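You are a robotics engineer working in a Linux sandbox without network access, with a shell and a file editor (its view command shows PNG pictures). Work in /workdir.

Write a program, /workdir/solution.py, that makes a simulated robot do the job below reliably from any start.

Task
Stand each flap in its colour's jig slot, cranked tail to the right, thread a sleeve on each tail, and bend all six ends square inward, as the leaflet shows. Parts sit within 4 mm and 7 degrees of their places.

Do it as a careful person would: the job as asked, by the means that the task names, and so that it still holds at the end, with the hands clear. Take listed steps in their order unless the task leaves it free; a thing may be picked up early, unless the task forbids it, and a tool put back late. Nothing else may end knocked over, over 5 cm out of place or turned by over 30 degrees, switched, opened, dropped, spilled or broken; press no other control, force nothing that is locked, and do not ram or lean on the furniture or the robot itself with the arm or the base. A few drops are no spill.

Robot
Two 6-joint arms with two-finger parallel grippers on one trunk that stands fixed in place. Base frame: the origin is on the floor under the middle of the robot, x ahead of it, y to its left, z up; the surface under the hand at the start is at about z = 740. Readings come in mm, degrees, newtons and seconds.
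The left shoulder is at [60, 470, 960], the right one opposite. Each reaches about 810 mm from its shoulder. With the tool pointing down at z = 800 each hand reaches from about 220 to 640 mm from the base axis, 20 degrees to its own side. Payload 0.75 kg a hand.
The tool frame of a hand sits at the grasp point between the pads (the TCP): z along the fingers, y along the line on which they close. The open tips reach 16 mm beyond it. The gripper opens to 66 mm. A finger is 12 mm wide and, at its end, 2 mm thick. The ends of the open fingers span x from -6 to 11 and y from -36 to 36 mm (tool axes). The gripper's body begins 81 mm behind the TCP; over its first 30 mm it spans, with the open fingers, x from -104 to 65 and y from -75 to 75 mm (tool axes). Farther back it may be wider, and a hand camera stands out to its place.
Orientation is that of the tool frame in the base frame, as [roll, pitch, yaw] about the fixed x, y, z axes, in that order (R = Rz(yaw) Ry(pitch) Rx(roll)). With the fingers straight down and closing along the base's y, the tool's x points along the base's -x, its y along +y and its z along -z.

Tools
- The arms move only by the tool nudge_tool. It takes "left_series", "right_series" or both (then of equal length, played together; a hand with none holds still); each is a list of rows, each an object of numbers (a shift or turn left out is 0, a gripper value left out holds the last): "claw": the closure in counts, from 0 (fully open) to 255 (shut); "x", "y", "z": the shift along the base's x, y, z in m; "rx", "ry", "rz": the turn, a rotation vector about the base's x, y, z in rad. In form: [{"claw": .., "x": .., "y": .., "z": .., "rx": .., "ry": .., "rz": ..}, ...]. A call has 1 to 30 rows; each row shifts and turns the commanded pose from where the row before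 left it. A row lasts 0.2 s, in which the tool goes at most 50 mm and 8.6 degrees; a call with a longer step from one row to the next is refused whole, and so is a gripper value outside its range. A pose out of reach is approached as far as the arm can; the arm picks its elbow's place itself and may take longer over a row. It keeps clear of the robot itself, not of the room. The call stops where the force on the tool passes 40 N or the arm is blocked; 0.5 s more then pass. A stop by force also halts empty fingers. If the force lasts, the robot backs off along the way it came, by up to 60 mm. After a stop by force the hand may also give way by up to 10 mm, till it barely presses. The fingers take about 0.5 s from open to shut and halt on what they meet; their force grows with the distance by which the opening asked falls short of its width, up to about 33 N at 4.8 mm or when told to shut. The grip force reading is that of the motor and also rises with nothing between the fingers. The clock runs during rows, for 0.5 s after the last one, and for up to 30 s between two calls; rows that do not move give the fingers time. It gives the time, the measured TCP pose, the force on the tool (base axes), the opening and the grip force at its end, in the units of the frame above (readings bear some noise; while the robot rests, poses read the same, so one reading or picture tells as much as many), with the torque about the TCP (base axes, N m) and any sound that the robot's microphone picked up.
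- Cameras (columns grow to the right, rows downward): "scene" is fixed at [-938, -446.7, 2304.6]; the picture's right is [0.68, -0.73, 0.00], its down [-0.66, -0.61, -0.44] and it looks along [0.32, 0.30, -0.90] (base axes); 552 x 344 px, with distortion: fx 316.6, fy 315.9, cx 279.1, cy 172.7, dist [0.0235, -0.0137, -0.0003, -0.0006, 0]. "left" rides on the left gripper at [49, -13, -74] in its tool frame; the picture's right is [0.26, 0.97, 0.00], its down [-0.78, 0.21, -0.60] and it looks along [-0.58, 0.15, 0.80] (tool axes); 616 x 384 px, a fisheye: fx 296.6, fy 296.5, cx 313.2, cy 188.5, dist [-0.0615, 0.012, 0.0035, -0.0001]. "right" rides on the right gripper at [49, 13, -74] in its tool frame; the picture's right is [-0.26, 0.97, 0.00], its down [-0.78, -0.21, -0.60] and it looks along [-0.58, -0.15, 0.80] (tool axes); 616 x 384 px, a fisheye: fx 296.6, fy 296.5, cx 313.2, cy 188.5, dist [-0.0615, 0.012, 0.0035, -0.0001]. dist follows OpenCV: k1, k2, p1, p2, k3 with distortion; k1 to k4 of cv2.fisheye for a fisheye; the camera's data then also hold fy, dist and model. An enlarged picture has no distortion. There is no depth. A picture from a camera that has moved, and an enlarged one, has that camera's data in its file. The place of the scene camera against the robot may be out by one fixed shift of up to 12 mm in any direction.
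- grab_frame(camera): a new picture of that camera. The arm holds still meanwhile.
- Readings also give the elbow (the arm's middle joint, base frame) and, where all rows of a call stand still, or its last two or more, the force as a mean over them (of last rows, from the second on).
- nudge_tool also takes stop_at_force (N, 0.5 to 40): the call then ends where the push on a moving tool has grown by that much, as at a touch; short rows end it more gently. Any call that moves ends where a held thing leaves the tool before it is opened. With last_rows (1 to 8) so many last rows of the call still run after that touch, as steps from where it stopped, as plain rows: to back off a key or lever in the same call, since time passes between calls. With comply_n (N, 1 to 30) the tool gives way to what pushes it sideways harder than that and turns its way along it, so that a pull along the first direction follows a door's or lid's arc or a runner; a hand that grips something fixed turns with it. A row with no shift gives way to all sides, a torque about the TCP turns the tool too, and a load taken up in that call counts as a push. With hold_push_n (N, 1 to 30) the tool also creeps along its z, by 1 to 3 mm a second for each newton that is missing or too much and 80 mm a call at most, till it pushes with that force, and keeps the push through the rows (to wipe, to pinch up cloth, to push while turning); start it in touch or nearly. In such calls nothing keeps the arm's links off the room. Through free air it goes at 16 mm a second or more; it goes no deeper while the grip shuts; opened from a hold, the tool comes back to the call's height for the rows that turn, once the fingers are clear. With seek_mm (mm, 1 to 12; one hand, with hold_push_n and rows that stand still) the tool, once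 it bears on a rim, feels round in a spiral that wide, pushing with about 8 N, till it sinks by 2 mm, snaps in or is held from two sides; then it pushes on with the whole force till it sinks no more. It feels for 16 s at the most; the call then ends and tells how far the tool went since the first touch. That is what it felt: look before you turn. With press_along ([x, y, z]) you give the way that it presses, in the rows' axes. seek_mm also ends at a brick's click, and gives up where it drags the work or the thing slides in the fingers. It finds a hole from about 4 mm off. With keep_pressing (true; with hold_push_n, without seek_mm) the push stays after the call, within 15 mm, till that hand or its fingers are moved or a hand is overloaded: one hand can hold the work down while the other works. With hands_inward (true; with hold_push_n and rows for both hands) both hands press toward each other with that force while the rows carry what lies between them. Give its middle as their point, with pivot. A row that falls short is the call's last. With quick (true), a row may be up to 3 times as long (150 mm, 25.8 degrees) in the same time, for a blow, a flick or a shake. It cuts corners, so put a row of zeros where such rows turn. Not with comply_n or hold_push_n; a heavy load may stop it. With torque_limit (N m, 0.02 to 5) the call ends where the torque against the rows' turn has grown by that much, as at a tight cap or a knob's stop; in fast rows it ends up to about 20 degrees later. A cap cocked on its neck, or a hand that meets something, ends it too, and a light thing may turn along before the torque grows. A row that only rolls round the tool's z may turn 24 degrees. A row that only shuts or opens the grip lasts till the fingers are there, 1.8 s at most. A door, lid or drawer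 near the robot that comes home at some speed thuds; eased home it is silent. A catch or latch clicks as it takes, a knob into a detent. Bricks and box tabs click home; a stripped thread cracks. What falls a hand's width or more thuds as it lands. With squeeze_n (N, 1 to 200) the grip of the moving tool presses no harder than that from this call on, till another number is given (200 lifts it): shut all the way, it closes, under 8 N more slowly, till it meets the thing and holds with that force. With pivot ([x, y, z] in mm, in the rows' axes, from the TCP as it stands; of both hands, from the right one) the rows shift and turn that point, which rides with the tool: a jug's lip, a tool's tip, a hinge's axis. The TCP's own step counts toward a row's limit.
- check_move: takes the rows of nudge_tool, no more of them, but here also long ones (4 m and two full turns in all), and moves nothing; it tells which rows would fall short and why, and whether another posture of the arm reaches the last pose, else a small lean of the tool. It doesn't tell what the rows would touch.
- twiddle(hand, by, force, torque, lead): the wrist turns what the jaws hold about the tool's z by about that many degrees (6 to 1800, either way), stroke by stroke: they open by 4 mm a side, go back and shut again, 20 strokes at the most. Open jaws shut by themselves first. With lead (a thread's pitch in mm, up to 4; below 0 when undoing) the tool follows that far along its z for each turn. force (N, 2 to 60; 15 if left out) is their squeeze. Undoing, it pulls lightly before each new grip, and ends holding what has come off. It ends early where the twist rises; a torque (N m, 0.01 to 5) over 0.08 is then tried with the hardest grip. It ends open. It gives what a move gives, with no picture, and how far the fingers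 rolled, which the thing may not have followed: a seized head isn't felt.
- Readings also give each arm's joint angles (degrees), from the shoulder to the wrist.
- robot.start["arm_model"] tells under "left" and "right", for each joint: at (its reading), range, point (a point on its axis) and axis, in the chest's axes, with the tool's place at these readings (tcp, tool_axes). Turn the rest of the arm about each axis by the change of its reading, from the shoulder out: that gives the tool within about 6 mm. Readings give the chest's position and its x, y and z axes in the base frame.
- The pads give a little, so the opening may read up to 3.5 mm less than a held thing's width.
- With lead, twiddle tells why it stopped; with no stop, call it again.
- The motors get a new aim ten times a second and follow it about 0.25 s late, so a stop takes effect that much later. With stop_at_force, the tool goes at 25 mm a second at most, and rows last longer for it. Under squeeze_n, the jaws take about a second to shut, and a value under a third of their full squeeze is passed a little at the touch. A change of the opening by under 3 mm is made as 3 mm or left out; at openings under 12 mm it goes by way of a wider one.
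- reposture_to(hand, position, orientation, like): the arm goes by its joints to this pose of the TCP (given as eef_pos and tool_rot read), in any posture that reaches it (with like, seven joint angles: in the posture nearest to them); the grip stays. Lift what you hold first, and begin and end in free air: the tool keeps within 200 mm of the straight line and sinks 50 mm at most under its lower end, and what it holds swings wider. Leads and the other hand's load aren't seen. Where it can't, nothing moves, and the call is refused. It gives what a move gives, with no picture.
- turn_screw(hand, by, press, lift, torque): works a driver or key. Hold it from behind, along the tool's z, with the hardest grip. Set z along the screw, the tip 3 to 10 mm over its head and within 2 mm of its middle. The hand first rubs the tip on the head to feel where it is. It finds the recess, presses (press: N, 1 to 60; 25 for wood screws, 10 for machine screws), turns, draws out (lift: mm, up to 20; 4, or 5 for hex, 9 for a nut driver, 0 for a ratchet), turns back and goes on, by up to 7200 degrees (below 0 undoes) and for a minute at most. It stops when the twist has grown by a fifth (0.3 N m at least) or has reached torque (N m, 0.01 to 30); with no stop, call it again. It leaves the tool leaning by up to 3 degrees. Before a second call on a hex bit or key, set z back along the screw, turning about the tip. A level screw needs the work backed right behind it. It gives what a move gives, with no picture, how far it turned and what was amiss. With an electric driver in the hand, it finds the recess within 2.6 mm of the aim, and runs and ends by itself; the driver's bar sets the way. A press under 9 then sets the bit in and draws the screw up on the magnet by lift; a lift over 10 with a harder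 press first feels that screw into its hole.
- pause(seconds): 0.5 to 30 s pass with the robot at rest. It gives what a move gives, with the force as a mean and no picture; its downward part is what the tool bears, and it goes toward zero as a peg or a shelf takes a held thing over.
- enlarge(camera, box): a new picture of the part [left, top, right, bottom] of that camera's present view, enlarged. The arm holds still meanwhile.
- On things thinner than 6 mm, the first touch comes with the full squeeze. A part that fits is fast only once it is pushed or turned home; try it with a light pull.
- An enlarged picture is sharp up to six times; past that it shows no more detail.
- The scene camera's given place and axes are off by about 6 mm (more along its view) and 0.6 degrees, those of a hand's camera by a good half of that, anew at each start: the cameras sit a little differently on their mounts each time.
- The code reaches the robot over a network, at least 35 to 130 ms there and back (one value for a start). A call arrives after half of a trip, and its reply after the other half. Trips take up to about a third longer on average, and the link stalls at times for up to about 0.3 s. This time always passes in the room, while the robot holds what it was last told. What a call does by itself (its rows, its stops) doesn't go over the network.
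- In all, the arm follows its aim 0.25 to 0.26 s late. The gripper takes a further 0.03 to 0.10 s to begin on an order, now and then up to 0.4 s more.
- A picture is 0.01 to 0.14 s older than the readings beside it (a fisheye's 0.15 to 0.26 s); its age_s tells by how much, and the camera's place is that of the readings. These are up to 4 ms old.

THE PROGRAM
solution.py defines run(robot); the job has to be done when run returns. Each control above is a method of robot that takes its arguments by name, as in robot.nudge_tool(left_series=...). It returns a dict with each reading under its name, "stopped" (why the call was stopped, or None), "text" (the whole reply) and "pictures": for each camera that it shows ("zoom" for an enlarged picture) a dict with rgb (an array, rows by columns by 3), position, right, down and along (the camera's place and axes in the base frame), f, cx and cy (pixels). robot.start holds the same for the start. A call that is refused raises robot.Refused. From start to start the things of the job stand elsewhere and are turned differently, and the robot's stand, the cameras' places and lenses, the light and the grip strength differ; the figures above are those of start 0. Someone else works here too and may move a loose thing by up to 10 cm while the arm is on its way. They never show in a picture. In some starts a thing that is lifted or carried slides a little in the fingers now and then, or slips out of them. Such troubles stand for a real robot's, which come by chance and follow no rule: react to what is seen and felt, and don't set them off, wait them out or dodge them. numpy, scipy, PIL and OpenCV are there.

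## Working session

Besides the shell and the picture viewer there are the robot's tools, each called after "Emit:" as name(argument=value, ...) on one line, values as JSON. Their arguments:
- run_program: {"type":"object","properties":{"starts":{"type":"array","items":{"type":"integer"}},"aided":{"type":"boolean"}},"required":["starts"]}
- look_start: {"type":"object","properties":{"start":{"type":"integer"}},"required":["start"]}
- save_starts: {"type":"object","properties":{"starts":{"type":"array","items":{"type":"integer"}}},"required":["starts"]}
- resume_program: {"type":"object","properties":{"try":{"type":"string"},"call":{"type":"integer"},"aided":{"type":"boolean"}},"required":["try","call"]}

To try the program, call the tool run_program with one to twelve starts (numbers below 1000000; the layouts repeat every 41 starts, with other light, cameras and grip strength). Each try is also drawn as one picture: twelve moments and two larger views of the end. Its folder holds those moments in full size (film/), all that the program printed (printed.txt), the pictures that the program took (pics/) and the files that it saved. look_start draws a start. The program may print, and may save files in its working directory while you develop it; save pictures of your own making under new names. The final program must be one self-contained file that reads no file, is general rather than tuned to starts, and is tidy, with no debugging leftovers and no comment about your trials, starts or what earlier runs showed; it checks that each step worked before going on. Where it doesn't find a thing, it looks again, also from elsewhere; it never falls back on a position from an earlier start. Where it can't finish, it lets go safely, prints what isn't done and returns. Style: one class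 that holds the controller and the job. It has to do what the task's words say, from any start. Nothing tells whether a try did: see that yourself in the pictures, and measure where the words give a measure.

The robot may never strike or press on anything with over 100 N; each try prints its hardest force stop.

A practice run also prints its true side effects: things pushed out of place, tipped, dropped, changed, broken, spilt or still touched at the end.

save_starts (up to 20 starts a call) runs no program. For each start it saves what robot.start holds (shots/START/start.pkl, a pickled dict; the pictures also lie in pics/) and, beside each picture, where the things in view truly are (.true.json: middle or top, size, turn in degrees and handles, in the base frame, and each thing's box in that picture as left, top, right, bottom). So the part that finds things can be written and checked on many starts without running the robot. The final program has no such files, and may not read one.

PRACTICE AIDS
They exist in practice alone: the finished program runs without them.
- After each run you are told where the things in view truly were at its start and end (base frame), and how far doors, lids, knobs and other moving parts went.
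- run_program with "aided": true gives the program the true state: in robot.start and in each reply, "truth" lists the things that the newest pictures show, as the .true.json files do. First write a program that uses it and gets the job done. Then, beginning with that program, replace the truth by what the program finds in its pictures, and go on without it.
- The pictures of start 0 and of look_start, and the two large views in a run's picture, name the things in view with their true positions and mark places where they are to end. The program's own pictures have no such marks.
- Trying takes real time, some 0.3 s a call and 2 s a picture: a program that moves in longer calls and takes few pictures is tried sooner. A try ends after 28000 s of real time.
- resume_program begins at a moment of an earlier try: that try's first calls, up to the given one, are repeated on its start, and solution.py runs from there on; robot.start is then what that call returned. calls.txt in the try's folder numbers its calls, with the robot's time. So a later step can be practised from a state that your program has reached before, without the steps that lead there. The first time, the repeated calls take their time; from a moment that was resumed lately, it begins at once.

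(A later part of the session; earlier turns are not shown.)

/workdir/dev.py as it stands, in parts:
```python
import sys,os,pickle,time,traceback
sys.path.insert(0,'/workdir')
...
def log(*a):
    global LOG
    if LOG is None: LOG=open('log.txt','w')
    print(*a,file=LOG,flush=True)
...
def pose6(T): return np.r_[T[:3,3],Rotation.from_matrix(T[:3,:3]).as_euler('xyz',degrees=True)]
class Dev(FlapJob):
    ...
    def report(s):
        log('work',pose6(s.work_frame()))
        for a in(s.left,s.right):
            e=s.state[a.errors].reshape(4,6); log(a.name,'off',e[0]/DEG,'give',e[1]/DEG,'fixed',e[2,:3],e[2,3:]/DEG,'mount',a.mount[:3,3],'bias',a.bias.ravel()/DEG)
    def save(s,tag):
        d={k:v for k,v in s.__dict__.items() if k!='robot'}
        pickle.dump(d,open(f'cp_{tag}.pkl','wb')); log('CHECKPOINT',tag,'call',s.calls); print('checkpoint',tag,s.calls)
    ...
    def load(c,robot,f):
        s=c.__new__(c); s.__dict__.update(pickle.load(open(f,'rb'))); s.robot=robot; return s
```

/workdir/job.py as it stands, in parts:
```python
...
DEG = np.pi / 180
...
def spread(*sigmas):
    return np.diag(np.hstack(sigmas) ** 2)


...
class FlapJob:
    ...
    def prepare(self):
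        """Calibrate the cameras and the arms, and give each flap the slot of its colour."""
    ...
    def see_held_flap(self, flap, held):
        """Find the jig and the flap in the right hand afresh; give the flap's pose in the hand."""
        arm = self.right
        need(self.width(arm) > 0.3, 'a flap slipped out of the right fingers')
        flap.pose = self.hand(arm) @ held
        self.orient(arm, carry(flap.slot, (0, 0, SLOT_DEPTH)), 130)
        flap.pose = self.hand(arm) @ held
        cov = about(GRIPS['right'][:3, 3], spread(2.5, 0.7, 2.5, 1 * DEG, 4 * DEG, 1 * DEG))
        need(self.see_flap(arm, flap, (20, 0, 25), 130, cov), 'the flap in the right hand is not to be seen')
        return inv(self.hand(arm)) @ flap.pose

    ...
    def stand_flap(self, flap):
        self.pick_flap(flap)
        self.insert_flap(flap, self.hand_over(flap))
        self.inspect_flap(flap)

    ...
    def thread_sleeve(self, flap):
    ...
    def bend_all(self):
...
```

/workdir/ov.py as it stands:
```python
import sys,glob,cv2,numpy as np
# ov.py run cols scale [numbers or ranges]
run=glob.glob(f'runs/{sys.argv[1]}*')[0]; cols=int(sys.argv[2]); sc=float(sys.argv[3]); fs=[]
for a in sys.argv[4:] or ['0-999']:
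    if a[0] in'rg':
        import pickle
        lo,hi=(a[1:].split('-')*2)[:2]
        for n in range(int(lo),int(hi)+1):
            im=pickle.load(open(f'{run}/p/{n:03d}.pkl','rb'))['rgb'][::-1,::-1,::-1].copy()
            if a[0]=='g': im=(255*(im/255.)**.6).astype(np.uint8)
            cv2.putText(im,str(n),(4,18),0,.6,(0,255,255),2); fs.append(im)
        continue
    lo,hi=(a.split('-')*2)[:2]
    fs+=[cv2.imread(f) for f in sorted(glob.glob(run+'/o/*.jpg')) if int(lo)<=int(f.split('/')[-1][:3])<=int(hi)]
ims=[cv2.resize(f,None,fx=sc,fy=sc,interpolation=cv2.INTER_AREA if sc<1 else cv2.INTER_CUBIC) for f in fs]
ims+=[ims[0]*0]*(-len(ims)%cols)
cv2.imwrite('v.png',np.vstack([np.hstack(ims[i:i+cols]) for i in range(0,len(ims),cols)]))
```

```bash
cd /workdir; cat runs/020_start0/log.txt | cut -c1-210
```

```text
move c2 t4 left park at [ 330.5  330.2 1051.6] err [0.5 0.2 1.6] q [ 31. -16. 106.  -5.  81.  31.] dq [-0.05 -0.01 -0.3  -0.04  0.2  -0.18] F [1.1, -0.7, 0.4] w 66.0
grip c3 left 66 -> 66.0 0.0 [1.1, -0.7, 0.5]
  fit p0 calibrate_mount<prepare share 0.97 n 138 chi 2 x [-0.8   2.6   1.74  0.16 -0.13  0.05] sd [0.41 0.28 0.18 0.18 0.22 0.07] 0.0s
grip c5 left 30 -> 30.0 0.1 [0.1, 0.6, -0.5]
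  fit p1 calibrate_mount<prepare share 0.96 n 121 chi 1 x [ 0.24  0.09  0.13  0.07 -0.15 -0.03] sd [0.26 0.21 0.16 0.13 0.15 0.05] 0.0s
grip c7 left 66 -> 66.0 0.1 [-0.1, 0.7, -1.6]
move c9 t11 right park at [ 331.1 -331.  1050.7] err [ 1.1 -1.   0.7] q [ 30. -16. 106.  -5.  81.  31.] dq [-0.22 -0.03 -0.07 -0.07 -0.09 -0.4 ] F [0.7, 0.3, -1.1] w 66.0
grip c10 right 66 -> 66.0 0.1 [-0.4, -1.0, -0.1]
  fit p2 calibrate_mount<prepare share 0.98 n 136 chi 2 x [-0.2   0.04  3.8   0.04 -0.06  0.05] sd [0.39 0.27 0.15 0.19 0.22 0.07] 0.0s
grip c12 right 30 -> 30.0 0.0 [-0.8, -0.9, -0.9]
  fit p3 calibrate_mount<prepare share 0.97 n 118 chi 0 x [ 0.04 -0.    0.15  0.02 -0.04  0.  ] sd [0.24 0.2  0.14 0.14 0.15 0.05] 0.0s
grip c14 right 66 -> 66.0 0.1 [0.2, -1.9, -0.8]
move c15 t18 right find_jig at [ 391.7 -249.8 1091.2] err [1.7 0.2 1.2] q [37.  2. 80. -7. 89. 37.] dq [-0.1   0.55 -0.94 -0.05  0.68  0.15] F [0.3, 0.2, -1.0] w 66.0
  fit p4 fit_furniture<find_jig share 0.87 n 1367 chi 3 x [-29.09  -2.37  -8.63  -1.13   3.43   1.39] sd [0.79 0.96 0.53 0.14 0.08 0.05] 0.2s
  fit p4 fit_furniture<find_jig share 0.62 n 1264 chi 1 x [-19.52   3.33 -13.07  -0.68   2.28   0.96] sd [1.57 1.51 0.87 0.19 0.18 0.12] 0.2s
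  fit p4 fit_furniture<find_jig share 0.55 n 1357 chi 1 x [-3.97 -7.79 -5.17 -1.33  0.96 -0.32] sd [1.54 1.57 1.03 0.25 0.16 0.11] 0.2s
  fit p4 fit_furniture<find_jig share 0.58 n 1355 chi 1 x [-17.75  -2.31  -8.32  -1.14   1.91   0.47] sd [1.66 1.41 0.91 0.21 0.16 0.11] 0.2s
move c17 t23 right tour at [-149.3  -16.   225.2] err [-0.6  1.7  1.4] q [ 43. -22. 127.  -7.  48.  12.] dq [ 0.24 -0.24  0.1   0.04 -0.38  0.07] F [-0.1, 0.3, -0.5] w 66.0
  fit p5 fit_furniture<orient share 0.90 n 991 chi 1 x [ 2.92  0.64 -0.43 -0.19 -0.28 -0.03] sd [0.71 0.85 0.4  0.13 0.09 0.06] 0.1s
move c19 t27 right tour at [  -7.9 -207.5  207. ] err [-0.9 -0.1  0.5] q [ -14.   11.   96.   34.   83. -106.] dq [ 0.05 -0.14  0.02 -0.23  0.13  0.13] F [-1.2, 0.7, -0.6] w 66.0
  fit p6 fit_furniture<orient share 0.89 n 910 chi 1 x [ 1.05 -2.19 -3.28 -0.16 -0.26 -0.28] sd [0.42 0.49 0.46 0.06 0.04 0.09] 0.1s
move c21 t31 right tour at [ -66.3 -201.6  215.1] err [ 1.2 -0.4  1.5] q [  0.  -9. 113.   9.  67. -42.] dq [ 0.02 -0.18 -0.05 -0.14 -0.28  0.18] F [1.9, -0.1, 0.0] w 66.0
  fit p7 fit_furniture<orient share 0.84 n 757 chi 2 x [ 1.28 -0.96 -0.09 -0.02  0.   -0.06] sd [0.8  0.71 0.33 0.12 0.12 0.08] 0.0s
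move c23 t35 right tour at [-104.9 -175.4  221.5] err [-0.1 -1.7  0.7] q [ 16. -16. 118. -11.  69.  40.] dq [-0.27 -0.2   0.07 -0.03 -0.01 -0.27] F [0.8, -0.9, -0.4] w 66.0
  fit p8 fit_furniture<orient share 0.88 n 745 chi 1 x [-0.54 -0.57  0.17  0.02  0.02 -0.17] sd [0.65 0.66 0.32 0.11 0.1  0.06] 0.0s
move c25 t38 right label_colours at [-155.2  -10.1  256.8] err [0.3 1.  1.3] q [ 47. -10. 106. -13.  78.  51.] dq [ 0.06  0.32 -0.61  0.07  0.54  0.21] F [0.9, -0.1, -0.1] w 66.0
  fit p9 fit_furniture<orient share 0.91 n 1134 chi 0 x [ 0.25 -0.15 -0.21 -0.04 -0.    0.01] sd [0.64 0.71 0.32 0.11 0.08 0.04] 0.0s
colour [ 5.05 -0.43  0.71]
colour [ 5.63  0.   -0.  ]
colour [ 4.46 -0.02  0.  ]
move c28 t40 right park at [-142.2  -89.8  279.2] err [-0.3  3.  -0.3] q [ 31. -16. 106.  -6.  84.  33.] dq [ 0.47  0.25 -0.18  0.07 -0.02  0.33] F [0.0, 1.1, -0.9] w 66.0
move c29 t43 left tour at [-182.6  385.   245.9] err [-0.5  0.8 -1.5] q [ 60. -11. 113. -13.  51.  26.] dq [-0.05 -0.06  0.29  0.12 -0.12 -0.3 ] F [1.0, -1.9, -0.2] w 66.0
  fit p11 fit_furniture<orient share 0.90 n 802 chi 2 x [ 7.5   3.87  4.54 -0.6  -1.57  1.42] sd [0.93 1.05 0.38 0.14 0.11 0.1 ] 0.2s
move c31 t46 left tour at [-39.7 389.4 250.5] err [1.6 1.6 0.6] q [ 30.   8.  92.  30.  60. -58.] dq [-0.28 -0.03 -0.06  0.03  0.04 -0.39] F [0.6, 1.5, -0.6] w 66.0
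  fit p12 fit_furniture<orient share 0.90 n 1312 chi 1 x [ 2.59 -1.67 -1.24 -0.42 -0.27 -0.22] sd [0.62 0.66 0.35 0.07 0.05 0.1 ] 0.1s
move c33 t48 left tour at [-115.   446.1  229.2] err [ 0.3 -0.   1.5] q [ 39.  -8. 112.   8.  53. -17.] dq [-0.08 -0.1  -0.15  0.11  0.11 -0.36] F [-0.2, 0.5, -1.6] w 66.0
  fit p13 fit_furniture<orient share 0.89 n 689 chi 0 x [-0.21  0.22 -0.01 -0.08  0.03 -0.03] sd [0.62 0.66 0.3  0.09 0.08 0.08] 0.0s
move c35 t52 left tour at [-195.4  341.8  227. ] err [-1.7 -1.2 -0.7] q [ 71.   4.  98. -24.  68.  71.] dq [ 0.43  0.07  0.12 -0.36 -0.09  0.54] F [1.2, -0.8, -0.9] w 66.0
  fit p14 fit_furniture<orient share 0.86 n 781 chi 1 x [-0.2   0.69 -0.17  0.22 -0.11 -0.15] sd [0.62 0.77 0.44 0.12 0.08 0.05] 0.0s
move c37 t54 left tour at [-169.1  421.6  213.2] err [-1.2  0.9  0.3] q [ 61. -15. 125. -26.  42.  49.] dq [ 0.13 -0.31  0.25 -0.08  0.08  0.47] F [-0.8, 1.9, -0.5] w 66.0
  fit p15 fit_furniture<orient share 0.87 n 1013 chi 2 x [-0.22  0.38 -0.1  -0.01 -0.24 -0.23] sd [0.46 0.71 0.4  0.1  0.06 0.06] 0.0s
  fit p16 see_flap<flap_colour share 0.83 n 155 chi 2 x [ 0.29 -1.23  0.35  0.9   0.24  0.24 -0.01  0.01] sd [0.71 0.58 0.43 0.34 0.41 0.17 0.47 0.49] 0.0s
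colour [ 5.52  0.08 -0.01]
  fit p17 see_flap<flap_colour share 0.81 n 165 chi 1 x [-1.06 -1.01  0.12  0.5   0.12 -0.14 -0.04 -0.05] sd [0.79 0.45 0.46 0.16 0.26 0.13 0.48 0.45] 0.1s
colour [4.86 0.01 0.43]
  fit p18 see_flap<flap_colour share 0.78 n 162 chi 1 x [-0.7  -0.83 -0.    0.63  0.03  0.   -0.02 -0.02] sd [1.25 0.34 0.48 0.14 0.4  0.1  0.5  0.48] 0.0s
colour [4.52 0.07 0.01]
work [ 470.08 -234.34  770.67   -0.02   -0.04    0.64]
left off [-0.79 -0.4  -0.1   0.14 -0.3  -2.38] give [ 0.   -0.01  0.07 -0.07 -0.25  0.  ] fixed [ 0.22 -0.16 -0.16] [ 0.25 -0.08  0.06] mount [ 42.46 -13.92 -89.25] bias [-0.05 -0.1   0.02 -0.04  0.04 -0.12  0.
right off [ 0.27  0.2  -0.13  1.32 -2.86 -1.36] give [ 0.   -0.05 -0.09  0.19 -0.01  0.  ] fixed [ 0.38 -0.05 -0.2 ] [-0.16 -0.15 -0.03] mount [ 42.02  11.13 -87.09] bias [ 0.06 -0.1  -0.22 -0.11 -0.19  0.03 -0
CHECKPOINT prep call 41
grip c42 left 66 -> 66.0 0.1 [-0.6, 1.7, -1.3]
move c43 t57 left travel at [-149.4  410.4  203.1] err [-0.6 -0.8  1.4] q [ 58. -10. 123. -26.  39.  47.] dq [ 0.04 -0.15 -0.12  0.31  0.05  0.08] F [0.3, -1.2, -0.3] w 66.0
  fit p19 fit_furniture<orient share 0.87 n 785 chi 2 x [0.2  0.03 0.06 0.07 0.12 0.13] sd [0.4  0.53 0.29 0.08 0.06 0.05] 0.0s
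  fit p20 see_flap<pick_flap share 0.85 n 175 chi 2 x [ 2.06  0.09 -0.05 -0.24 -0.67  0.2   0.08 -0.07] sd [0.67 0.35 0.4  0.13 0.21 0.12 0.47 0.43] 0.1s
grip c46 left 34 -> 34.0 0.0 [-1.6, 1.2, -0.7]
move c47 t61 left pick_flap at [-110.8  329.6   94.1] err [0.8 0.7 2.3] q [ 69.  23. 108. -62.  48. 117.] dq [-0.21 -0.48  0.25 -0.   -0.3   0.02] F [-1.4, 3.2, 0.6] w 34.0
  fit p21 fit_furniture<orient share 0.85 n 367 chi 1 x [-0.05 -0.3  -0.33  0.28 -0.02 -0.12] sd [0.31 0.3  0.2  0.09 0.07 0.07] 0.1s
  fit p22 see_flap<pick_flap share 0.89 n 159 chi 2 x [-0.48  0.81  0.03  0.16  0.07 -0.02 -0.    0.01] sd [0.63 0.13 0.26 0.08 0.32 0.07 0.5  0.5 ] 0.0s
move c50 t64 left pick_flap at [-55.7 328.9  36.5] err [-0.8  1.9  0.6] q [ 62.  34. 103. -70.  42. 120.] dq [-0.05 -0.36  0.51 -0.06 -0.11  0.34] F [-2.1, 4.2, 0.7] w 34.0
grip c51 left 0 -> 0.7 33.2 [-1.3, 2.7, 0.6]
move c52 t68 left pick_flap at [-56.  325.   80.8] err [ 0.1 -2.5 -1.5] q [ 63.  29. 101. -64.  44. 112.] dq [ 0.12  0.43 -0.4  -0.1  -0.08  0.33] F [1.6, -2.6, -0.6] w 0.7
move c53 t74 left pick_flap at [-66.7 261.3 228. ] err [ 0.1 -0.2 -0.8] q [ 42.  20.  83.  42.  53. -66.] dq [ 0.06  0.15 -0.2  -0.32  0.12  0.03] F [-2.4, 3.1, -0.5] w 0.7
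grip c54 right 66 -> 66.0 0.1 [0.5, 0.1, 0.2]
move c55 t79 right travel at [-135.7  117.6  335.7] err [-1.  -2.   0.8] q [ 50. -14. 108.   5.  40.  -7.] dq [-0.12 -0.46  0.34  0.18  0.04 -0.43] F [-0.1, -0.9, -0.1] w 66.0
  fit p23 see_flap<hand_over share 0.82 n 227 chi 1 x [-4.08  1.76  0.58  0.06  0.8  -0.1   0.07  0.05] sd [0.4  0.24 0.3  0.13 0.16 0.14 0.43 0.48] 0.1s
grip c57 right 40 -> 39.9 0.0 [-0.7, -1.4, -1.3]
move c58 t83 right hand_over at [-66.7 161.7 275.7] err [ 0.4 -1.4  0.5] q [ 36.  12.  86.  41.  61. -68.] dq [-0.11 -0.29  0.33 -0.03 -0.24 -0.29] F [-2.1, -2.4, -1.6] w 39.9
  fit p24 see_flap<hand_over share 0.85 n 217 chi 2 x [ 0.27 -1.25 -0.56 -0.27  0.1   0.35  0.02  0.  ] sd [0.87 0.14 0.28 0.09 0.32 0.1  0.5  0.5 ] 0.0s
move c60 t86 right hand_over at [-66.  213.9 226.6] err [1.  0.8 0.7] q [ 41.  21.  84.  43.  54. -68.] dq [ 0.06  0.03 -0.13 -0.08 -0.27  0.06] F [-0.1, -0.5, -0.1] w 39.9
  fit p25 see_flap<hand_over share 0.86 n 198 chi 3 x [ 0.48  1.1   0.5   0.07 -0.29 -0.22 -0.    0.01] sd [0.86 0.11 0.21 0.09 0.37 0.1  0.5  0.5 ] 0.0s
grip c62 right 0 -> 0.7 33.3 [-0.4, -1.2, 0.2]
grip c63 left 40 -> 40.6 0.0 [0.9, -1.0, 0.7]
move c64 t95 left hand_over at [-134.   566.5  279.7] err [-0.1  0.5  0.2] q [ 32. -16. 106.  -6.  81.  34.] dq [-0.02 -0.24  0.21 -0.1  -0.22  0.2 ] F [-1.3, 0.5, -1.6] w 40.6
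move c65 t98 right insert_flap at [ -0.4 106.3 113. ] err [-0.2  0.2  1.1] q [ 25.  29.  93.  54.  54. -98.] dq [ 0.09 -0.24  0.16 -0.07 -0.24 -0.05] F [1.0, 0.5, -0.2] w 0.7
  fit p26 fit_furniture<orient share 0.74 n 223 chi 1 x [-0.03 -0.74 -0.52 -0.28  0.03  0.21] sd [0.27 0.44 0.37 0.09 0.09 0.1 ] 0.0s
  fit p27 see_flap<see_held_flap share 0.79 n 73 chi 0 x [ 1.22  0.01  0.28  0.06 -1.04  0.25  0.    0.  ] sd [0.59 0.14 0.91 0.21 1.41 0.21 0.5  0.5 ] 0.1s
move c68 t100 right insert_flap at [ -0.9 107.6  89.3] err [-0.6  1.1  0.1] q [  25.   31.   95.   58.   52. -103.] dq [ 0.15 -0.06  0.15  0.23 -0.23 -0.26] F [1.3, -0.1, -0.2] w 0.7
  fit p28 fit_furniture<orient share 0.77 n 248 chi 0 x [-0.06 -0.16 -0.02 -0.09  0.01  0.01] sd [0.19 0.3  0.3  0.07 0.08 0.09] 0.0s
  fit p29 see_flap<see_held_flap share 0.80 n 73 chi 0 x [ 0.65 -0.16 -0.42 -0.11 -0.7   0.07  0.    0.  ] sd [0.54 0.14 0.92 0.22 1.46 0.2  0.5  0.5 ] 0.0s
move c71 t102 right take_aim at [  1.6 107.5  89.5] err [ 0.1 -0.5 -0.2] q [  25.   31.   95.   58.   51. -103.] dq [-0.02 -0.03  0.06 -0.08 -0.06 -0.  ] F [0.6, -0.4, -0.3] w 0.7
move c72 t103 right take_aim at [  1.6 107.6  89.6] err [-0.  -0.3 -0.3] q [  25.   31.   95.   58.   51. -103.] dq [ 0.01 -0.01 -0.01 -0.21 -0.04  0.01] F [0.4, -0.2, -0.2] w 0.7
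move c73 t105 right take_aim at [  1.8 107.7  89.8] err [ 0.2 -0.3 -0.1] q [  25.   31.   95.   58.   51. -103.] dq [ 0.01 -0.03  0.01 -0.14 -0.1   0.07] F [1.9, 0.6, 0.2] w 0.7
move c74 t106 right take_aim at [  1.8 107.8  89.8] err [ 0.2 -0.2 -0.3] q [  25.   31.   95.   58.   51. -103.] dq [ 0.    0.01 -0.02 -0.1  -0.06  0.05] F [0.8, 0.6, 0.8] w 0.7
move c75 t108 right dip at [ -0.3 106.7  77.5] err [0.7 0.1 2.1] q [  25.   33.   95.   58.   51. -102.] dq [ 0.01 -0.23 -0.06 -0.12 -0.02  0.11] F [1.7, 0.8, -0.4] w 0.7
DIP from [2.61 0.82 8.71] aimed [ 0.24 -0.25 -0.21] after [ 0.49 -0.38 -0.33] depth -3.82
  fit p30 fit_furniture<orient share 0.77 n 271 chi 0 x [-0.15 -0.11 -0.04 -0.01 -0.01 -0.01] sd [0.16 0.24 0.28 0.06 0.07 0.07] 0.0s
  fit p31 see_flap<see_held_flap share 0.81 n 49 chi 0 x [ 0.14 -0.07 -0.03  0.    0.15  0.02  0.    0.  ] sd [0.64 0.13 1.17 0.27 1.88 0.19 0.5  0.5 ] 0.1s
move c78 t110 right insert_flap at [  0.8 104.9  58.5] err [ 1.  -1.9  6. ] q [  24.   35.   96.   63.   50. -110.] dq [-0.44 -0.68  0.26  0.39  0.56 -0.3 ] F [-2.9, -4.4, 4.6] w 0.7
grip c79 right 30 -> 29.7 0.2 [0.9, -0.2, -0.4]
move c80 t114 right insert_flap at [  1.2  52.1 105. ] err [ 0.8 -1.2 -0.8] q [  18.   27.   99.   57.   57. -107.] dq [-0.11  0.16 -0.26 -0.44  0.13  0.41] F [-0.9, -0.6, -0.2] w 29.7
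grip c81 right 66 -> 65.7 0.0 [0.0, 0.2, -1.3]
move c82 t119 right inspect_flap at [-123.5   46.9  192.6] err [2.1 2.3 0.9] q [ 52. -12. 131. -43.  27.  57.] dq [ 0.12  0.53 -0.68 -0.3   0.33  0.52] F [-0.8, -0.8, 0.1] w 65.7
  fit p32 fit_furniture<orient share 0.91 n 441 chi 2 x [ 0.63  0.72 -0.21 -0.1   0.07  0.18] sd [0.54 0.46 0.36 0.08 0.08 0.06] 0.0s
  fit p33 see_flap<inspect_flap share 0.82 n 167 chi 3 x [-0.62  0.5   0.52  3.33  0.18  0.05 -0.06 -0.02] sd [0.39 0.64 0.41 0.29 0.14 0.28 0.38 0.42] 0.1s
STOOD [-0.62  0.5   0.52  3.33  0.18  0.05]
CHECKPOINT stood0 call 84
grip c85 left 66 -> 65.7 0.0 [-0.9, -0.2, -0.7]
move c86 t124 left travel at [-146.3  345.7  199. ] err [ 1.1  0.2 -3. ] q [ 64.   1. 111. -29.  42.  53.] dq [-0.25  0.3   0.17  0.12 -0.44 -0.26] F [1.1, -0.4, -2.1] w 65.7
  fit p34 fit_furniture<orient share 0.89 n 871 chi 0 x [-0.05  0.38 -0.02  0.1  -0.03 -0.04] sd [0.46 0.55 0.29 0.09 0.07 0.05] 0.0s
  fit p35 see_flap<pick_flap share 0.85 n 170 chi 2 x [ 1.29  0.31 -0.11 -0.69 -0.96 -0.1   0.05 -0.03] sd [0.64 0.36 0.44 0.14 0.22 0.13 0.48 0.44] 0.0s
grip c89 left 34 -> 33.7 0.0 [-0.2, -0.5, -1.2]
move c90 t128 left pick_flap at [-112.5  264.    91.7] err [-1.2  0.1 -0. ] q [ 73.  33.  91. -57.  54. 111.] dq [ 0.11 -0.15  0.29 -0.11 -0.15  0.4 ] F [-0.4, -0.4, -0.5] w 33.7
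  fit p36 fit_furniture<orient share 0.82 n 525 chi 1 x [ 0.5   0.24 -0.23  0.12  0.06 -0.08] sd [0.3  0.31 0.19 0.08 0.07 0.05] 0.0s
  fit p37 see_flap<pick_flap share 0.81 n 160 chi 5 x [-0.5   1.18 -0.26  0.24  0.04 -0.12 -0.    0.02] sd [0.64 0.14 0.27 0.08 0.33 0.07 0.5  0.5 ] 0.0s
move c93 t131 left pick_flap at [-54.1 260.5  36.8] err [ 0.4 -1.8  1.2] q [ 66.  43.  85. -61.  48. 111.] dq [ 0.02  0.05 -0.37  0.15  0.   -0.06] F [0.2, -0.2, 0.5] w 33.7
grip c94 left 0 -> 0.7 33.0 [0.0, 0.9, 0.4]
move c95 t134 left pick_flap at [-54.5 261.8  79.5] err [-0.9 -0.  -2.9] q [ 66.  38.  84. -56.  51. 105.] dq [ 0.1   0.37 -0.16  0.15  0.18  0.31] F [2.5, -1.8, -1.2] w 0.7
move c96 t141 left pick_flap at [-67.7 259.4 229.4] err [0.4 0.3 0.6] q [ 42.  20.  83.  42.  52. -66.] dq [-0.02  0.   -0.17 -0.22  0.15 -0.16] F [-2.6, 3.2, -2.2] w 0.7
grip c97 right 66 -> 65.7 0.2 [0.0, -0.4, -0.1]
move c98 t144 right travel at [-135.2  121.5  330.5] err [-0.5  1.6 -5.6] q [ 51. -13. 108.   4.  40.  -6.] dq [ 0.31  0.5   0.27 -0.44 -0.19  0.44] F [0.2, -0.5, -1.9] w 65.7
  fit p38 see_flap<hand_over share 0.81 n 227 chi 0 x [-2.44 -0.98  0.31  0.03  0.64  0.21  0.04  0.04] sd [0.36 0.23 0.29 0.15 0.17 0.14 0.42 0.48] 0.1s
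grip c100 right 40 -> 39.6 0.0 [0.0, 0.3, -0.4]
move c101 t149 right hand_over at [-69.9 160.8 277.2] err [-0.4 -1.2  0.7] q [ 36.  12.  87.  40.  61. -67.] dq [-0.02 -0.43  0.49 -0.06 -0.36 -0.15] F [-1.0, -0.7, -0.8] w 39.6
  fit p39 see_flap<hand_over share 0.83 n 217 chi 1 x [ 0.19  0.04  0.47 -0.28  0.17  0.2   0.02  0.  ] sd [0.87 0.15 0.31 0.1  0.32 0.11 0.5  0.5 ] 0.0s
move c103 t151 right hand_over at [-65.6 213.3 230.6] err [2.7 1.4 2.5] q [ 41.  20.  83.  41.  55. -68.] dq [-0.01  0.31 -0.95 -0.41  0.22  0.33] F [3.1, 3.5, 1.1] w 39.6
  fit p40 see_flap<hand_over share 0.82 n 199 chi 1 x [ 0.57  0.23  0.07  0.09  0.27 -0.11 -0.    0.03] sd [0.8  0.13 0.17 0.08 0.26 0.09 0.5  0.5 ] 0.0s
grip c105 right 0 -> 0.7 32.9 [0.0, -0.6, -0.1]
grip c106 left 40 -> 40.6 0.0 [-1.4, 1.7, -1.6]
move c107 t160 left hand_over at [-135.5  567.3  281.1] err [-1.4  1.5  1.6] q [ 32. -16. 106.  -6.  82.  34.] dq [ 0.01 -0.55  0.23 -0.15  0.07  0.11] F [0.5, -0.1, 1.4] w 40.6
move c108 t165 right insert_flap at [  2.9 -22.4 113.5] err [ 1.8 -0.3 -0.8] q [   9.   23.  102.   51.   63. -110.] dq [-0.07  0.25 -0.22  0.11 -0.15 -0.02] F [1.0, 0.3, -0.3] w 0.7
  fit p41 fit_furniture<orient share 0.85 n 484 chi 1 x [-0.41 -0.02 -0.19 -0.14  0.05  0.14] sd [0.22 0.42 0.32 0.07 0.04 0.1 ] 0.0s
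  fit p42 see_flap<see_held_flap share 0.80 n 77 chi 3 x [0.45 1.13 0.62 0.18 0.29 0.38 0.   0.  ] sd [0.66 0.13 1.02 0.2  1.34 0.17 0.5  0.5 ] 0.1s
move c111 t167 right insert_flap at [ -0.8 -21.7  92.6] err [-0.8 -0.4  0.8] q [   9.   25.  104.   53.   61. -113.] dq [-0.07 -0.22  0.27  0.15  0.   -0.19] F [-1.7, -0.5, 0.5] w 0.7
  fit p43 fit_furniture<orient share 0.85 n 434 chi 1 x [-0.09 -0.24 -0.04  0.03 -0.08 -0.05] sd [0.16 0.31 0.29 0.06 0.04 0.09] 0.0s
  fit p44 see_flap<see_held_flap share 0.82 n 77 chi 0 x [ 0.31 -0.05 -0.45 -0.05 -0.58  0.06  0.    0.  ] sd [0.55 0.13 1.02 0.2  1.38 0.18 0.5  0.5 ] 0.1s
move c114 t169 right take_aim at [  2.1 -20.8  93.1] err [-0.4  0.2  0. ] q [   9.   25.  104.   54.   60. -113.] dq [ 0.01 -0.01  0.04  0.03  0.05 -0.01] F [1.2, 0.5, 0.0] w 0.7
move c115 t170 right dip at [  0.  -21.1  79.9] err [1.5 0.2 2.1] q [   9.   27.  104.   54.   60. -113.] dq [-0.06 -0.18 -0.07  0.27 -0.06 -0.05] F [0.1, -0.2, 0.0] w 0.7
DIP from [2.8  0.69 9.55] aimed [-0.37  0.22  0.17] after [0.77 0.49 0.4 ] depth -3.71
  fit p45 fit_furniture<orient share 0.84 n 421 chi 1 x [-0.07 -0.2  -0.11 -0.02  0.07  0.03] sd [0.15 0.25 0.27 0.06 0.04 0.08] 0.0s
  fit p46 see_flap<see_held_flap share 0.80 n 52 chi 0 x [ 0.58  0.53  0.23  0.3  -0.72 -0.26  0.    0.  ] sd [0.72 0.16 1.17 0.27 1.68 0.18 0.5  0.5 ] 0.1s
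move c118 t173 right insert_flap at [  1.7 -24.8  59.4] err [ 1.9 -3.1  4.9] q [   8.   30.  105.   57.   59. -119.] dq [-0.58 -0.56  0.09  0.22  0.4   0.37] F [-4.0, -3.4, 5.4] w 0.7
grip c119 right 30 -> 29.7 0.0 [-3.3, -0.8, 1.0]
move c120 t176 right insert_flap at [  2.4 -71.3 109.5] err [0.8 1.7 2.3] q [   2.   23.  104.   51.   67. -116.] dq [ 0.21 -0.16 -0.24  0.01  0.08 -0.02] F [-1.0, 0.8, 1.1] w 29.7
grip c121 right 66 -> 65.7 0.0 [-0.3, -0.4, 0.2]
move c122 t182 right inspect_flap at [-124.4  -84.5  196.3] err [1.2 0.9 4.6] q [ 25. -30. 145.   8.  23. -11.] dq [ 0.23 -0.28 -0.64 -1.08  0.58  1.27] F [-0.4, -1.1, 0.6] w 65.7
  fit p47 fit_furniture<orient share 0.91 n 622 chi 2 x [0.64 0.16 0.03 0.07 0.15 0.1 ] sd [0.54 0.6  0.43 0.11 0.08 0.07] 0.1s
  fit p48 see_flap<inspect_flap share 0.81 n 167 chi 1 x [-0.73  0.55  0.43 -1.85  0.45  0.21  0.05  0.14] sd [0.44 0.76 0.4  0.36 0.16 0.33 0.39 0.43] 0.1s
STOOD [-0.73  0.55  0.43 -1.85  0.45  0.21]
CHECKPOINT stood1 call 124
grip c125 left 66 -> 65.7 0.0 [-0.9, 0.1, 0.2]
move c126 t186 left travel at [-150.1  475.3  197.7] err [-1.5 -0.9 -3.9] q [ 50. -20. 133. -20.  36.  34.] dq [ 0.33  0.35  0.42 -0.35 -0.46  0.4 ] F [-0.3, -0.9, -1.3] w 65.7
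  fit p49 fit_furniture<orient share 0.87 n 682 chi 1 x [-0.31  0.28  0.17 -0.06 -0.1   0.01] sd [0.48 0.6  0.37 0.09 0.07 0.06] 0.0s
  fit p50 see_flap<pick_flap share 0.84 n 164 chi 2 x [ 2.15 -0.55  0.17 -0.36 -0.45  0.05 -0.03 -0.14] sd [0.66 0.35 0.45 0.14 0.23 0.12 0.48 0.44] 0.1s
grip c129 left 34 -> 33.7 0.0 [1.0, -1.1, -1.5]
move c130 t190 left pick_flap at [-110.3  394.2   90.7] err [ 0.6  0.7 -1.3] q [ 65.  15. 122. -69.  43. 122.] dq [-0.21  0.1   0.12 -0.17 -0.32  0.06] F [0.8, 0.0, -0.7] w 33.7
  fit p51 fit_furniture<orient share 0.90 n 300 chi 0 x [-0.28 -0.01 -0.08  0.05  0.03  0.04] sd [0.3  0.35 0.26 0.09 0.08 0.1 ] 0.0s
  fit p52 see_flap<pick_flap share 0.80 n 159 chi 4 x [-0.61  1.15  0.01  0.14  0.08 -0.04 -0.01  0.03] sd [0.65 0.16 0.27 0.09 0.34 0.08 0.5  0.5 ] 0.0s
move c133 t193 left pick_flap at [-55.1 393.3  37. ] err [-0.7  1.3  1. ] q [ 58.  27. 117. -81.  37. 130.] dq [-0.11 -0.4   0.4  -0.03 -0.24 -0.14] F [0.3, 0.9, 1.5] w 33.7
grip c134 left 0 -> 0.7 33.2 [0.1, 0.4, -0.6]
move c135 t196 left pick_flap at [-55.4 393.1  81.6] err [-0.2  1.  -0.6] q [ 58.  20. 116. -72.  38. 119.] dq [ 0.06  0.04  0.24 -0.55  0.16  0.68] F [1.2, -1.5, -0.9] w 0.7
move c136 t203 left pick_flap at [-68.5 260.3 228.1] err [-1.1 -0.5 -0.1] q [ 42.  20.  83.  42.  52. -67.] dq [ 0.17 -0.29  0.57  0.22 -0.64 -0.55] F [-3.9, 3.2, -1.4] w 0.7
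grip c137 right 66 -> 65.7 0.1 [-0.5, -1.0, 0.3]
move c138 t207 right travel at [-137.7  123.4  334.1] err [-1.4  4.1 -1.3] q [ 51. -13. 107.   4.  41.  -6.] dq [ 0.49  0.71 -0.72 -0.11  0.57  0.26] F [1.6, 0.4, -0.7] w 65.7
  fit p53 see_flap<hand_over share 0.70 n 227 chi 2 x [-3.58 -1.66  2.5   0.25  1.85 -1.26  0.07 -0.06] sd [0.5  0.3  0.32 0.15 0.19 0.17 0.48 0.48] 0.1s
grip c140 right 40 -> 39.6 0.1 [0.0, 0.9, 0.5]
move c141 t212 right hand_over at [-74.  160.6 275.3] err [-0.1 -0.1 -1.4] q [ 36.  10.  89.  41.  59. -67.] dq [ 0.05  0.01  0.19 -0.09 -0.18  0.04] F [-3.4, -2.3, -1.9] w 39.6
  fit p54 see_flap<hand_over share 0.70 n 217 chi 1 x [-0.29  0.65  0.14 -0.25 -0.1  -0.21  0.01  0.01] sd [0.94 0.15 0.57 0.11 0.55 0.12 0.5  0.5 ] 0.0s
move c143 t214 right hand_over at [-70.4 210.8 229.8] err [ 0.4 -1.2  0.9] q [ 41.  19.  86.  42.  52. -67.] dq [-0.01 -0.12 -0.17 -0.69  0.23  0.21] F [-0.4, -0.6, -0.3] w 39.6
  fit p55 see_flap<hand_over share 0.71 n 199 chi 1 x [-0.69  0.52  0.   -0.04 -0.05  0.01  0.    0.01] sd [0.8  0.13 0.22 0.1  0.38 0.11 0.5  0.5 ] 0.0s
grip c145 right 0 -> 0.7 32.8 [-1.2, -0.7, 0.4]
grip c146 left 40 -> 39.6 0.0 [-2.4, 2.8, -0.6]
move c147 t223 left hand_over at [-135.1  565.4  280.7] err [-1.1 -0.3  1.3] q [ 32. -16. 106.  -5.  82.  34.] dq [ 0.03 -0.26 -0.02  0.18  0.11 -0.09] F [-2.6, 0.3, -1.5] w 39.6
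move c148 t229 right insert_flap at [  -0.1 -155.6  113. ] err [-0.4  0.4 -0.6] q [ -10.   23.  102.   46.   75. -121.] dq [ 0.01  0.14 -0.01  0.07  0.11  0.14] F [-1.7, 0.3, -0.1] w 0.7
  fit p56 fit_furniture<orient share 0.85 n 508 chi 0 x [-0.26 -0.32 -0.1   0.06  0.05 -0.01] sd [0.22 0.38 0.37 0.07 0.03 0.1 ] 0.0s
  fit p57 see_flap<see_held_flap share 0.78 n 73 chi 1 x [ 1.73  0.56 -1.92  0.32 -1.45  0.23  0.    0.  ] sd [1.03 0.22 1.34 0.33 1.41 0.24 0.5  0.5 ] 0.1s
move c151 t231 right insert_flap at [  -0.2 -155.4   93. ] err [-0.   0.1  0.1] q [ -10.   26.  103.   48.   73. -124.] dq [ 0.06 -0.11  0.07 -0.09 -0.15  0.01] F [1.4, -0.4, 0.0] w 0.7
  fit p58 fit_furniture<orient share 0.85 n 482 chi 1 x [-0.25 -0.19  0.08 -0.09 -0.02  0.04] sd [0.16 0.27 0.32 0.06 0.03 0.08] 0.0s
  fit p59 see_flap<see_held_flap share 0.80 n 74 chi 1 x [ 1.9  -0.05 -1.67  0.07 -0.92 -0.15  0.    0.  ] sd [0.95 0.19 1.28 0.29 1.36 0.18 0.5  0.5 ] 0.1s
move c154 t232 right take_aim at [   3.5 -155.1   93.4] err [ 1.1 -0.7 -0.5] q [ -10.   26.  103.   48.   72. -124.] dq [-0.03 -0.    0.02  0.04 -0.36 -0.07] F [3.1, 0.5, -0.6] w 0.7
move c155 t234 right take_aim at [   2.7 -154.3   94.1] err [0.3 0.2 0.1] q [ -10.   26.  103.   48.   73. -124.] dq [ 0.03 -0.02 -0.    0.04 -0.09  0.01] F [-0.6, 0.7, 0.0] w 0.7
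move c156 t235 right take_aim at [   2.7 -154.3   94.2] err [0.4 0.1 0.2] q [ -10.   26.  103.   48.   73. -124.] dq [-0.   -0.01 -0.    0.1  -0.05  0.01] F [0.3, -0.4, 0.4] w 0.7
move c157 t237 right dip at [   0.2 -153.8   81.4] err [ 1.2 -0.2  1.5] q [ -10.   28.  103.   48.   72. -124.] dq [ 0.   -0.25  0.01  0.08 -0.19 -0.2 ] F [-0.3, 0.4, 0.5] w 0.7
DIP from [ 3.54 -0.42  8.26] aimed [0.42 0.16 0.14] after [ 1.38 -0.03 -0.02] depth -4.42
  fit p60 fit_furniture<orient share 0.83 n 473 chi 0 x [ 0.06 -0.15  0.03 -0.02  0.03  0.01] sd [0.13 0.22 0.28 0.05 0.03 0.07] 0.0s
  fit p61 see_flap<see_held_flap share 0.77 n 51 chi 1 x [ 2.29 -0.06 -1.35 -0.09 -1.35 -0.27  0.    0.  ] sd [1.11 0.24 1.45 0.4  1.8  0.2  0.5  0.5 ] 0.1s
move c160 t239 right insert_flap at [   1.1 -156.4   60.2] err [ 1.  -3.   2.3] q [ -11.   31.  104.   51.   72. -130.] dq [-0.46 -0.23 -0.06  0.08  0.21  0.03] F [0.3, -3.9, 3.5] w 0.7
grip c161 right 30 -> 29.7 0.1 [2.0, -0.6, 0.6]
move c162 t242 right insert_flap at [   1.9 -206.7  103.3] err [ 0.1  2.1 -2.3] q [ -18.   27.  100.   46.   80. -127.] dq [ 0.21  0.18  0.31  0.32 -0.44 -0.47] F [1.1, -1.0, 0.1] w 29.7
grip c163 right 66 -> 65.7 0.0 [-1.9, 0.9, -0.6]
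move c164 t248 right inspect_flap at [-124.  -214.9  195. ] err [1.6 0.5 3.3] q [-19. -31. 147.  49.  47. -79.] dq [ 0.45 -0.34 -0.32 -0.29 -0.31  0.91] F [-0.8, 0.5, 0.4] w 65.7
  fit p62 fit_furniture<orient share 0.85 n 608 chi 3 x [ 1.24 -0.64  0.61  0.06 -0.07 -0.28] sd [0.63 0.58 0.4  0.1  0.09 0.08] 0.1s
  fit p63 see_flap<inspect_flap share 0.26 n 167 chi 8 x [ 4.21  1.19 -2.34 -1.16  1.17 -0.1  -0.    0.02] sd [0.7  1.22 0.57 0.78 0.43 0.54 0.5  0.49] 0.1s
Traceback (most recent call last):
  File "solution.py", line 8, in run
    j.stand_flap(f); log('STOOD',pose6(inv(f.slot)@f.pose)); j.save(f'stood{i}')
    ~~~~~~~~~~~~^^^
  File "/workdir/job.py", line 849, in stand_flap
    self.inspect_flap(flap)
    ~~~~~~~~~~~~~~~~~^^^^^^
  File "/workdir/job.py", line 838, in inspect_flap
    need(self.see_flap(arm, flap, (0, 0, 80), 100, IN_SLOT), 'a flap is not to be seen in its slot')
    ~~~~^^^^^^^^^^^^^^^^^^^^^^^^^^^^^^^^^^^^^^^^^^^^^^^^^^^^^^^^^^^^^^^^^^^^^^^^^^^^^^^^^^^^^^^^^^^^
  File "/workdir/job.py", line 368, in need
    raise Trouble(trouble)
job.Trouble: a flap is not to be seen in its slot

work [ 470.13 -235.03  771.63   -0.06   -0.1     0.58]
left off [-0.76 -0.53  0.04  0.17 -0.41 -2.43] give [ 0.    0.01  0.01 -0.02  0.08  0.01] fixed [-0.06 -0.01 -0.16] [ 0.22 -0.04  0.06] mount [ 42.46 -13.92 -89.25] bias [-0.01 -0.13  0.23 -0.17 -0.24  0.02  0.
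right off [ 0.18 -0.04 -0.22  1.3  -2.78 -1.37] give [ 0.   -0.02 -0.08 -0.03  0.05  0.01] fixed [ 0.72  0.51 -0.46] [-0.18 -0.16 -0.04] mount [ 42.02  11.13 -87.09] bias [-0.05 -0.11 -0.22 -0.38 -0.11  0.03  0
```

```bash
cd /workdir; python ov.py 020 3 1 44 55 57 59 61 63
```

```text
(no output)
```

View /workdir/v.png

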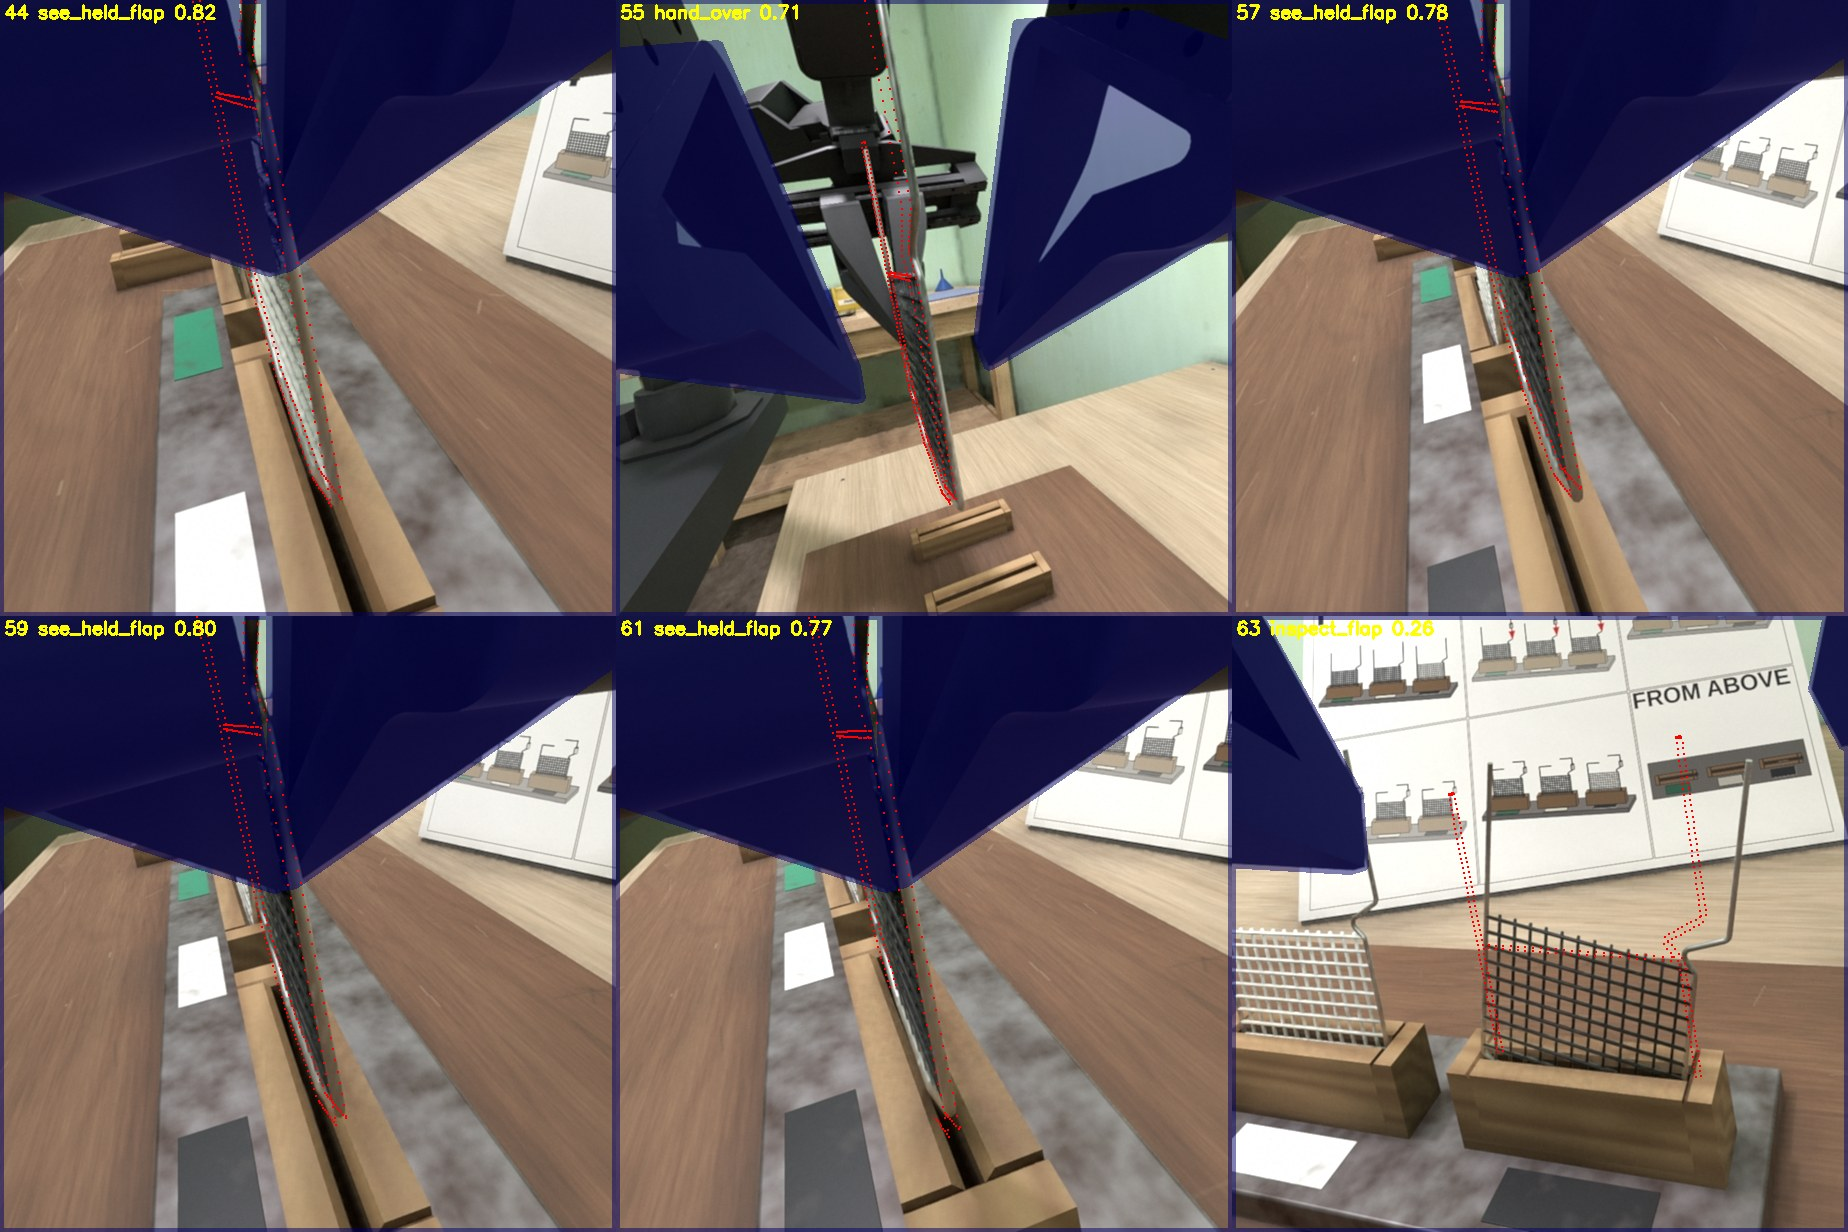

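```bash
cd /workdir; python - <<'E'
s=open('job.py').read()
s=s.replace("spread(2.5, 0.7, 2.5, 1 * DEG, 4 * DEG, 1 * DEG)","spread(0.2, 0.7, 0.2, 1 * DEG, 0.2 * DEG, 1 * DEG)")
open('job.py','w').write(s)
E
cat > stages.py <<'E'
from dev import *
def go(robot,cp=None,stop=None):
    stages=[('prep',lambda j:j.prepare())]+[(f'stood{i}',lambda j,i=i:j.stand_flap(j.flaps[i])) for i in range(3)]+[(f'sleeved{i}',lambda j,i=i:j.thread_sleeve(j.flaps[i])) for i in range(3)]+[('bent',lambda j:j.bend_all())]
    j=Dev(robot) if cp is None else Dev.load(robot,glob.glob(f'/workdir/runs/{cp[0]}_*/cp_{cp[1]}.pkl')[0])
    if cp: stages=stages[[n for n,_ in stages].index(cp[1])+1:]
    try:
        for n,f in stages:
            f(j); log([(pose6(inv(f.slot)@f.pose).round(1),(f.bends/DEG).round(1)) for f in j.flaps]); j.save(n)
            if n==stop: break
    except Exception as e:
        log(traceback.format_exc()); print('FAILED',n,e)
    j.report()
E
sed -i 's/^import sys,os,pickle,time,traceback/import sys,os,pickle,time,traceback,glob/' dev.py
cat > solution.py <<'E'
import sys; sys.path.insert(0,'/workdir')
from stages import go
def run(robot): go(robot,('020','stood1'))
E
```

```text
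(no output)
```

Emit:
resume_program(try="020_start0", call=124)

```text
start 0: the program ran to its end; ended at 571 s after 270 calls; force stops 0; side effects: none; picture: runs/021_start0/film.png
truly, at the start (base frame, mm): green leaf flap middle [435.0, 88.0, 820.0], turned 0.0 degrees; barrel sleeve middle [430.0, -510.0, 775.0], turned -90.0 degrees; white leaf flap middle [435.0, 23.0, 820.0], turned 0.0 degrees; barrel sleeve middle [430.0, -570.0, 775.0], turned -90.0 degrees; black leaf flap middle [435.0, 153.0, 820.0], turned 0.0 degrees; barrel sleeve middle [430.0, -630.0, 775.0], turned -90.0 degrees; black flap leg end middle [390.0, 155.0, 880.0], turned to -0.0 degrees (shut -110.0, open 110.0); green flap leg end middle [390.0, 90.0, 880.0], turned to -0.0 degrees (shut -110.0, open 110.0); white flap leg end middle [390.0, 25.0, 880.0], turned to 0.0 degrees (shut -110.0, open 110.0); flap jig middle [460.0, -240.0, 781.0], turned -90.0 degrees; flap work board middle [430.0, -240.0, 760.0], turned -90.0 degrees
truly, at the end (base frame, mm): green leaf flap middle [458.0, -114.0, 836.0], turned -90.0 degrees; white leaf flap middle [459.0, -244.0, 836.0], turned -90.0 degrees; barrel sleeve middle [459.0, -289.0, 872.0], turned -121.0 degrees; black leaf flap middle [458.0, -374.0, 836.0], turned -90.0 degrees; barrel sleeve middle [456.0, -419.0, 872.0], turned -137.0 degrees; black flap leg end middle [456.0, -345.0, 880.0], turned to 88.4 degrees (shut -110.0, open 110.0); black flap tail end middle [455.0, -403.0, 898.0], turned to 89.9 degrees (shut -110.0, open 110.0); white flap tail end middle [458.0, -273.0, 898.0], turned to 90.8 degrees (shut -110.0, open 110.0); white flap leg end middle [458.0, -215.0, 880.0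], turned to 89.1 degrees (shut -110.0, open 110.0); flap jig middle [460.0, -240.0, 781.0], turned -90.0 degrees; flap work board middle [430.0, -240.0, 760.0], turned -90.0 degrees; flap batch leaflet middle [785.0, -228.0, 873.0], turned -73.0 degrees
truly, parts that move: black flap leg end turns from -110 (shut) to 110 (open) degrees: -0 at the start, -0 to 88.4 on the way, 88.4 at the end; green flap leg end turns from -110 (shut) to 110 (open) degrees: -0 at the start, -0 to 89.6 on the way, 89.6 at the end; white flap leg end turns from -110 (shut) to 110 (open) degrees: 0 at the start, 0 to 89.1 on the way, 89.1 at the end; white flap tail end turns from -110 (shut) to 110 (open) degrees: 0 at the start, 0 to 90.8 on the way, 90.8 at the end; black flap tail end turns from -110 (shut) to 110 (open) degrees: -0 at the start, -0 to 89.9 on the way, 89.9 at the end; green flap tail end turns from -110 (shut) to 110 (open) degrees: 0 at the start, 0 to 88.9 on the way, 88.9 at the end
checkpoint stood2 173
checkpoint sleeved0 211
checkpoint sleeved1 245
checkpoint sleeved2 279
checkpoint bent 394
```

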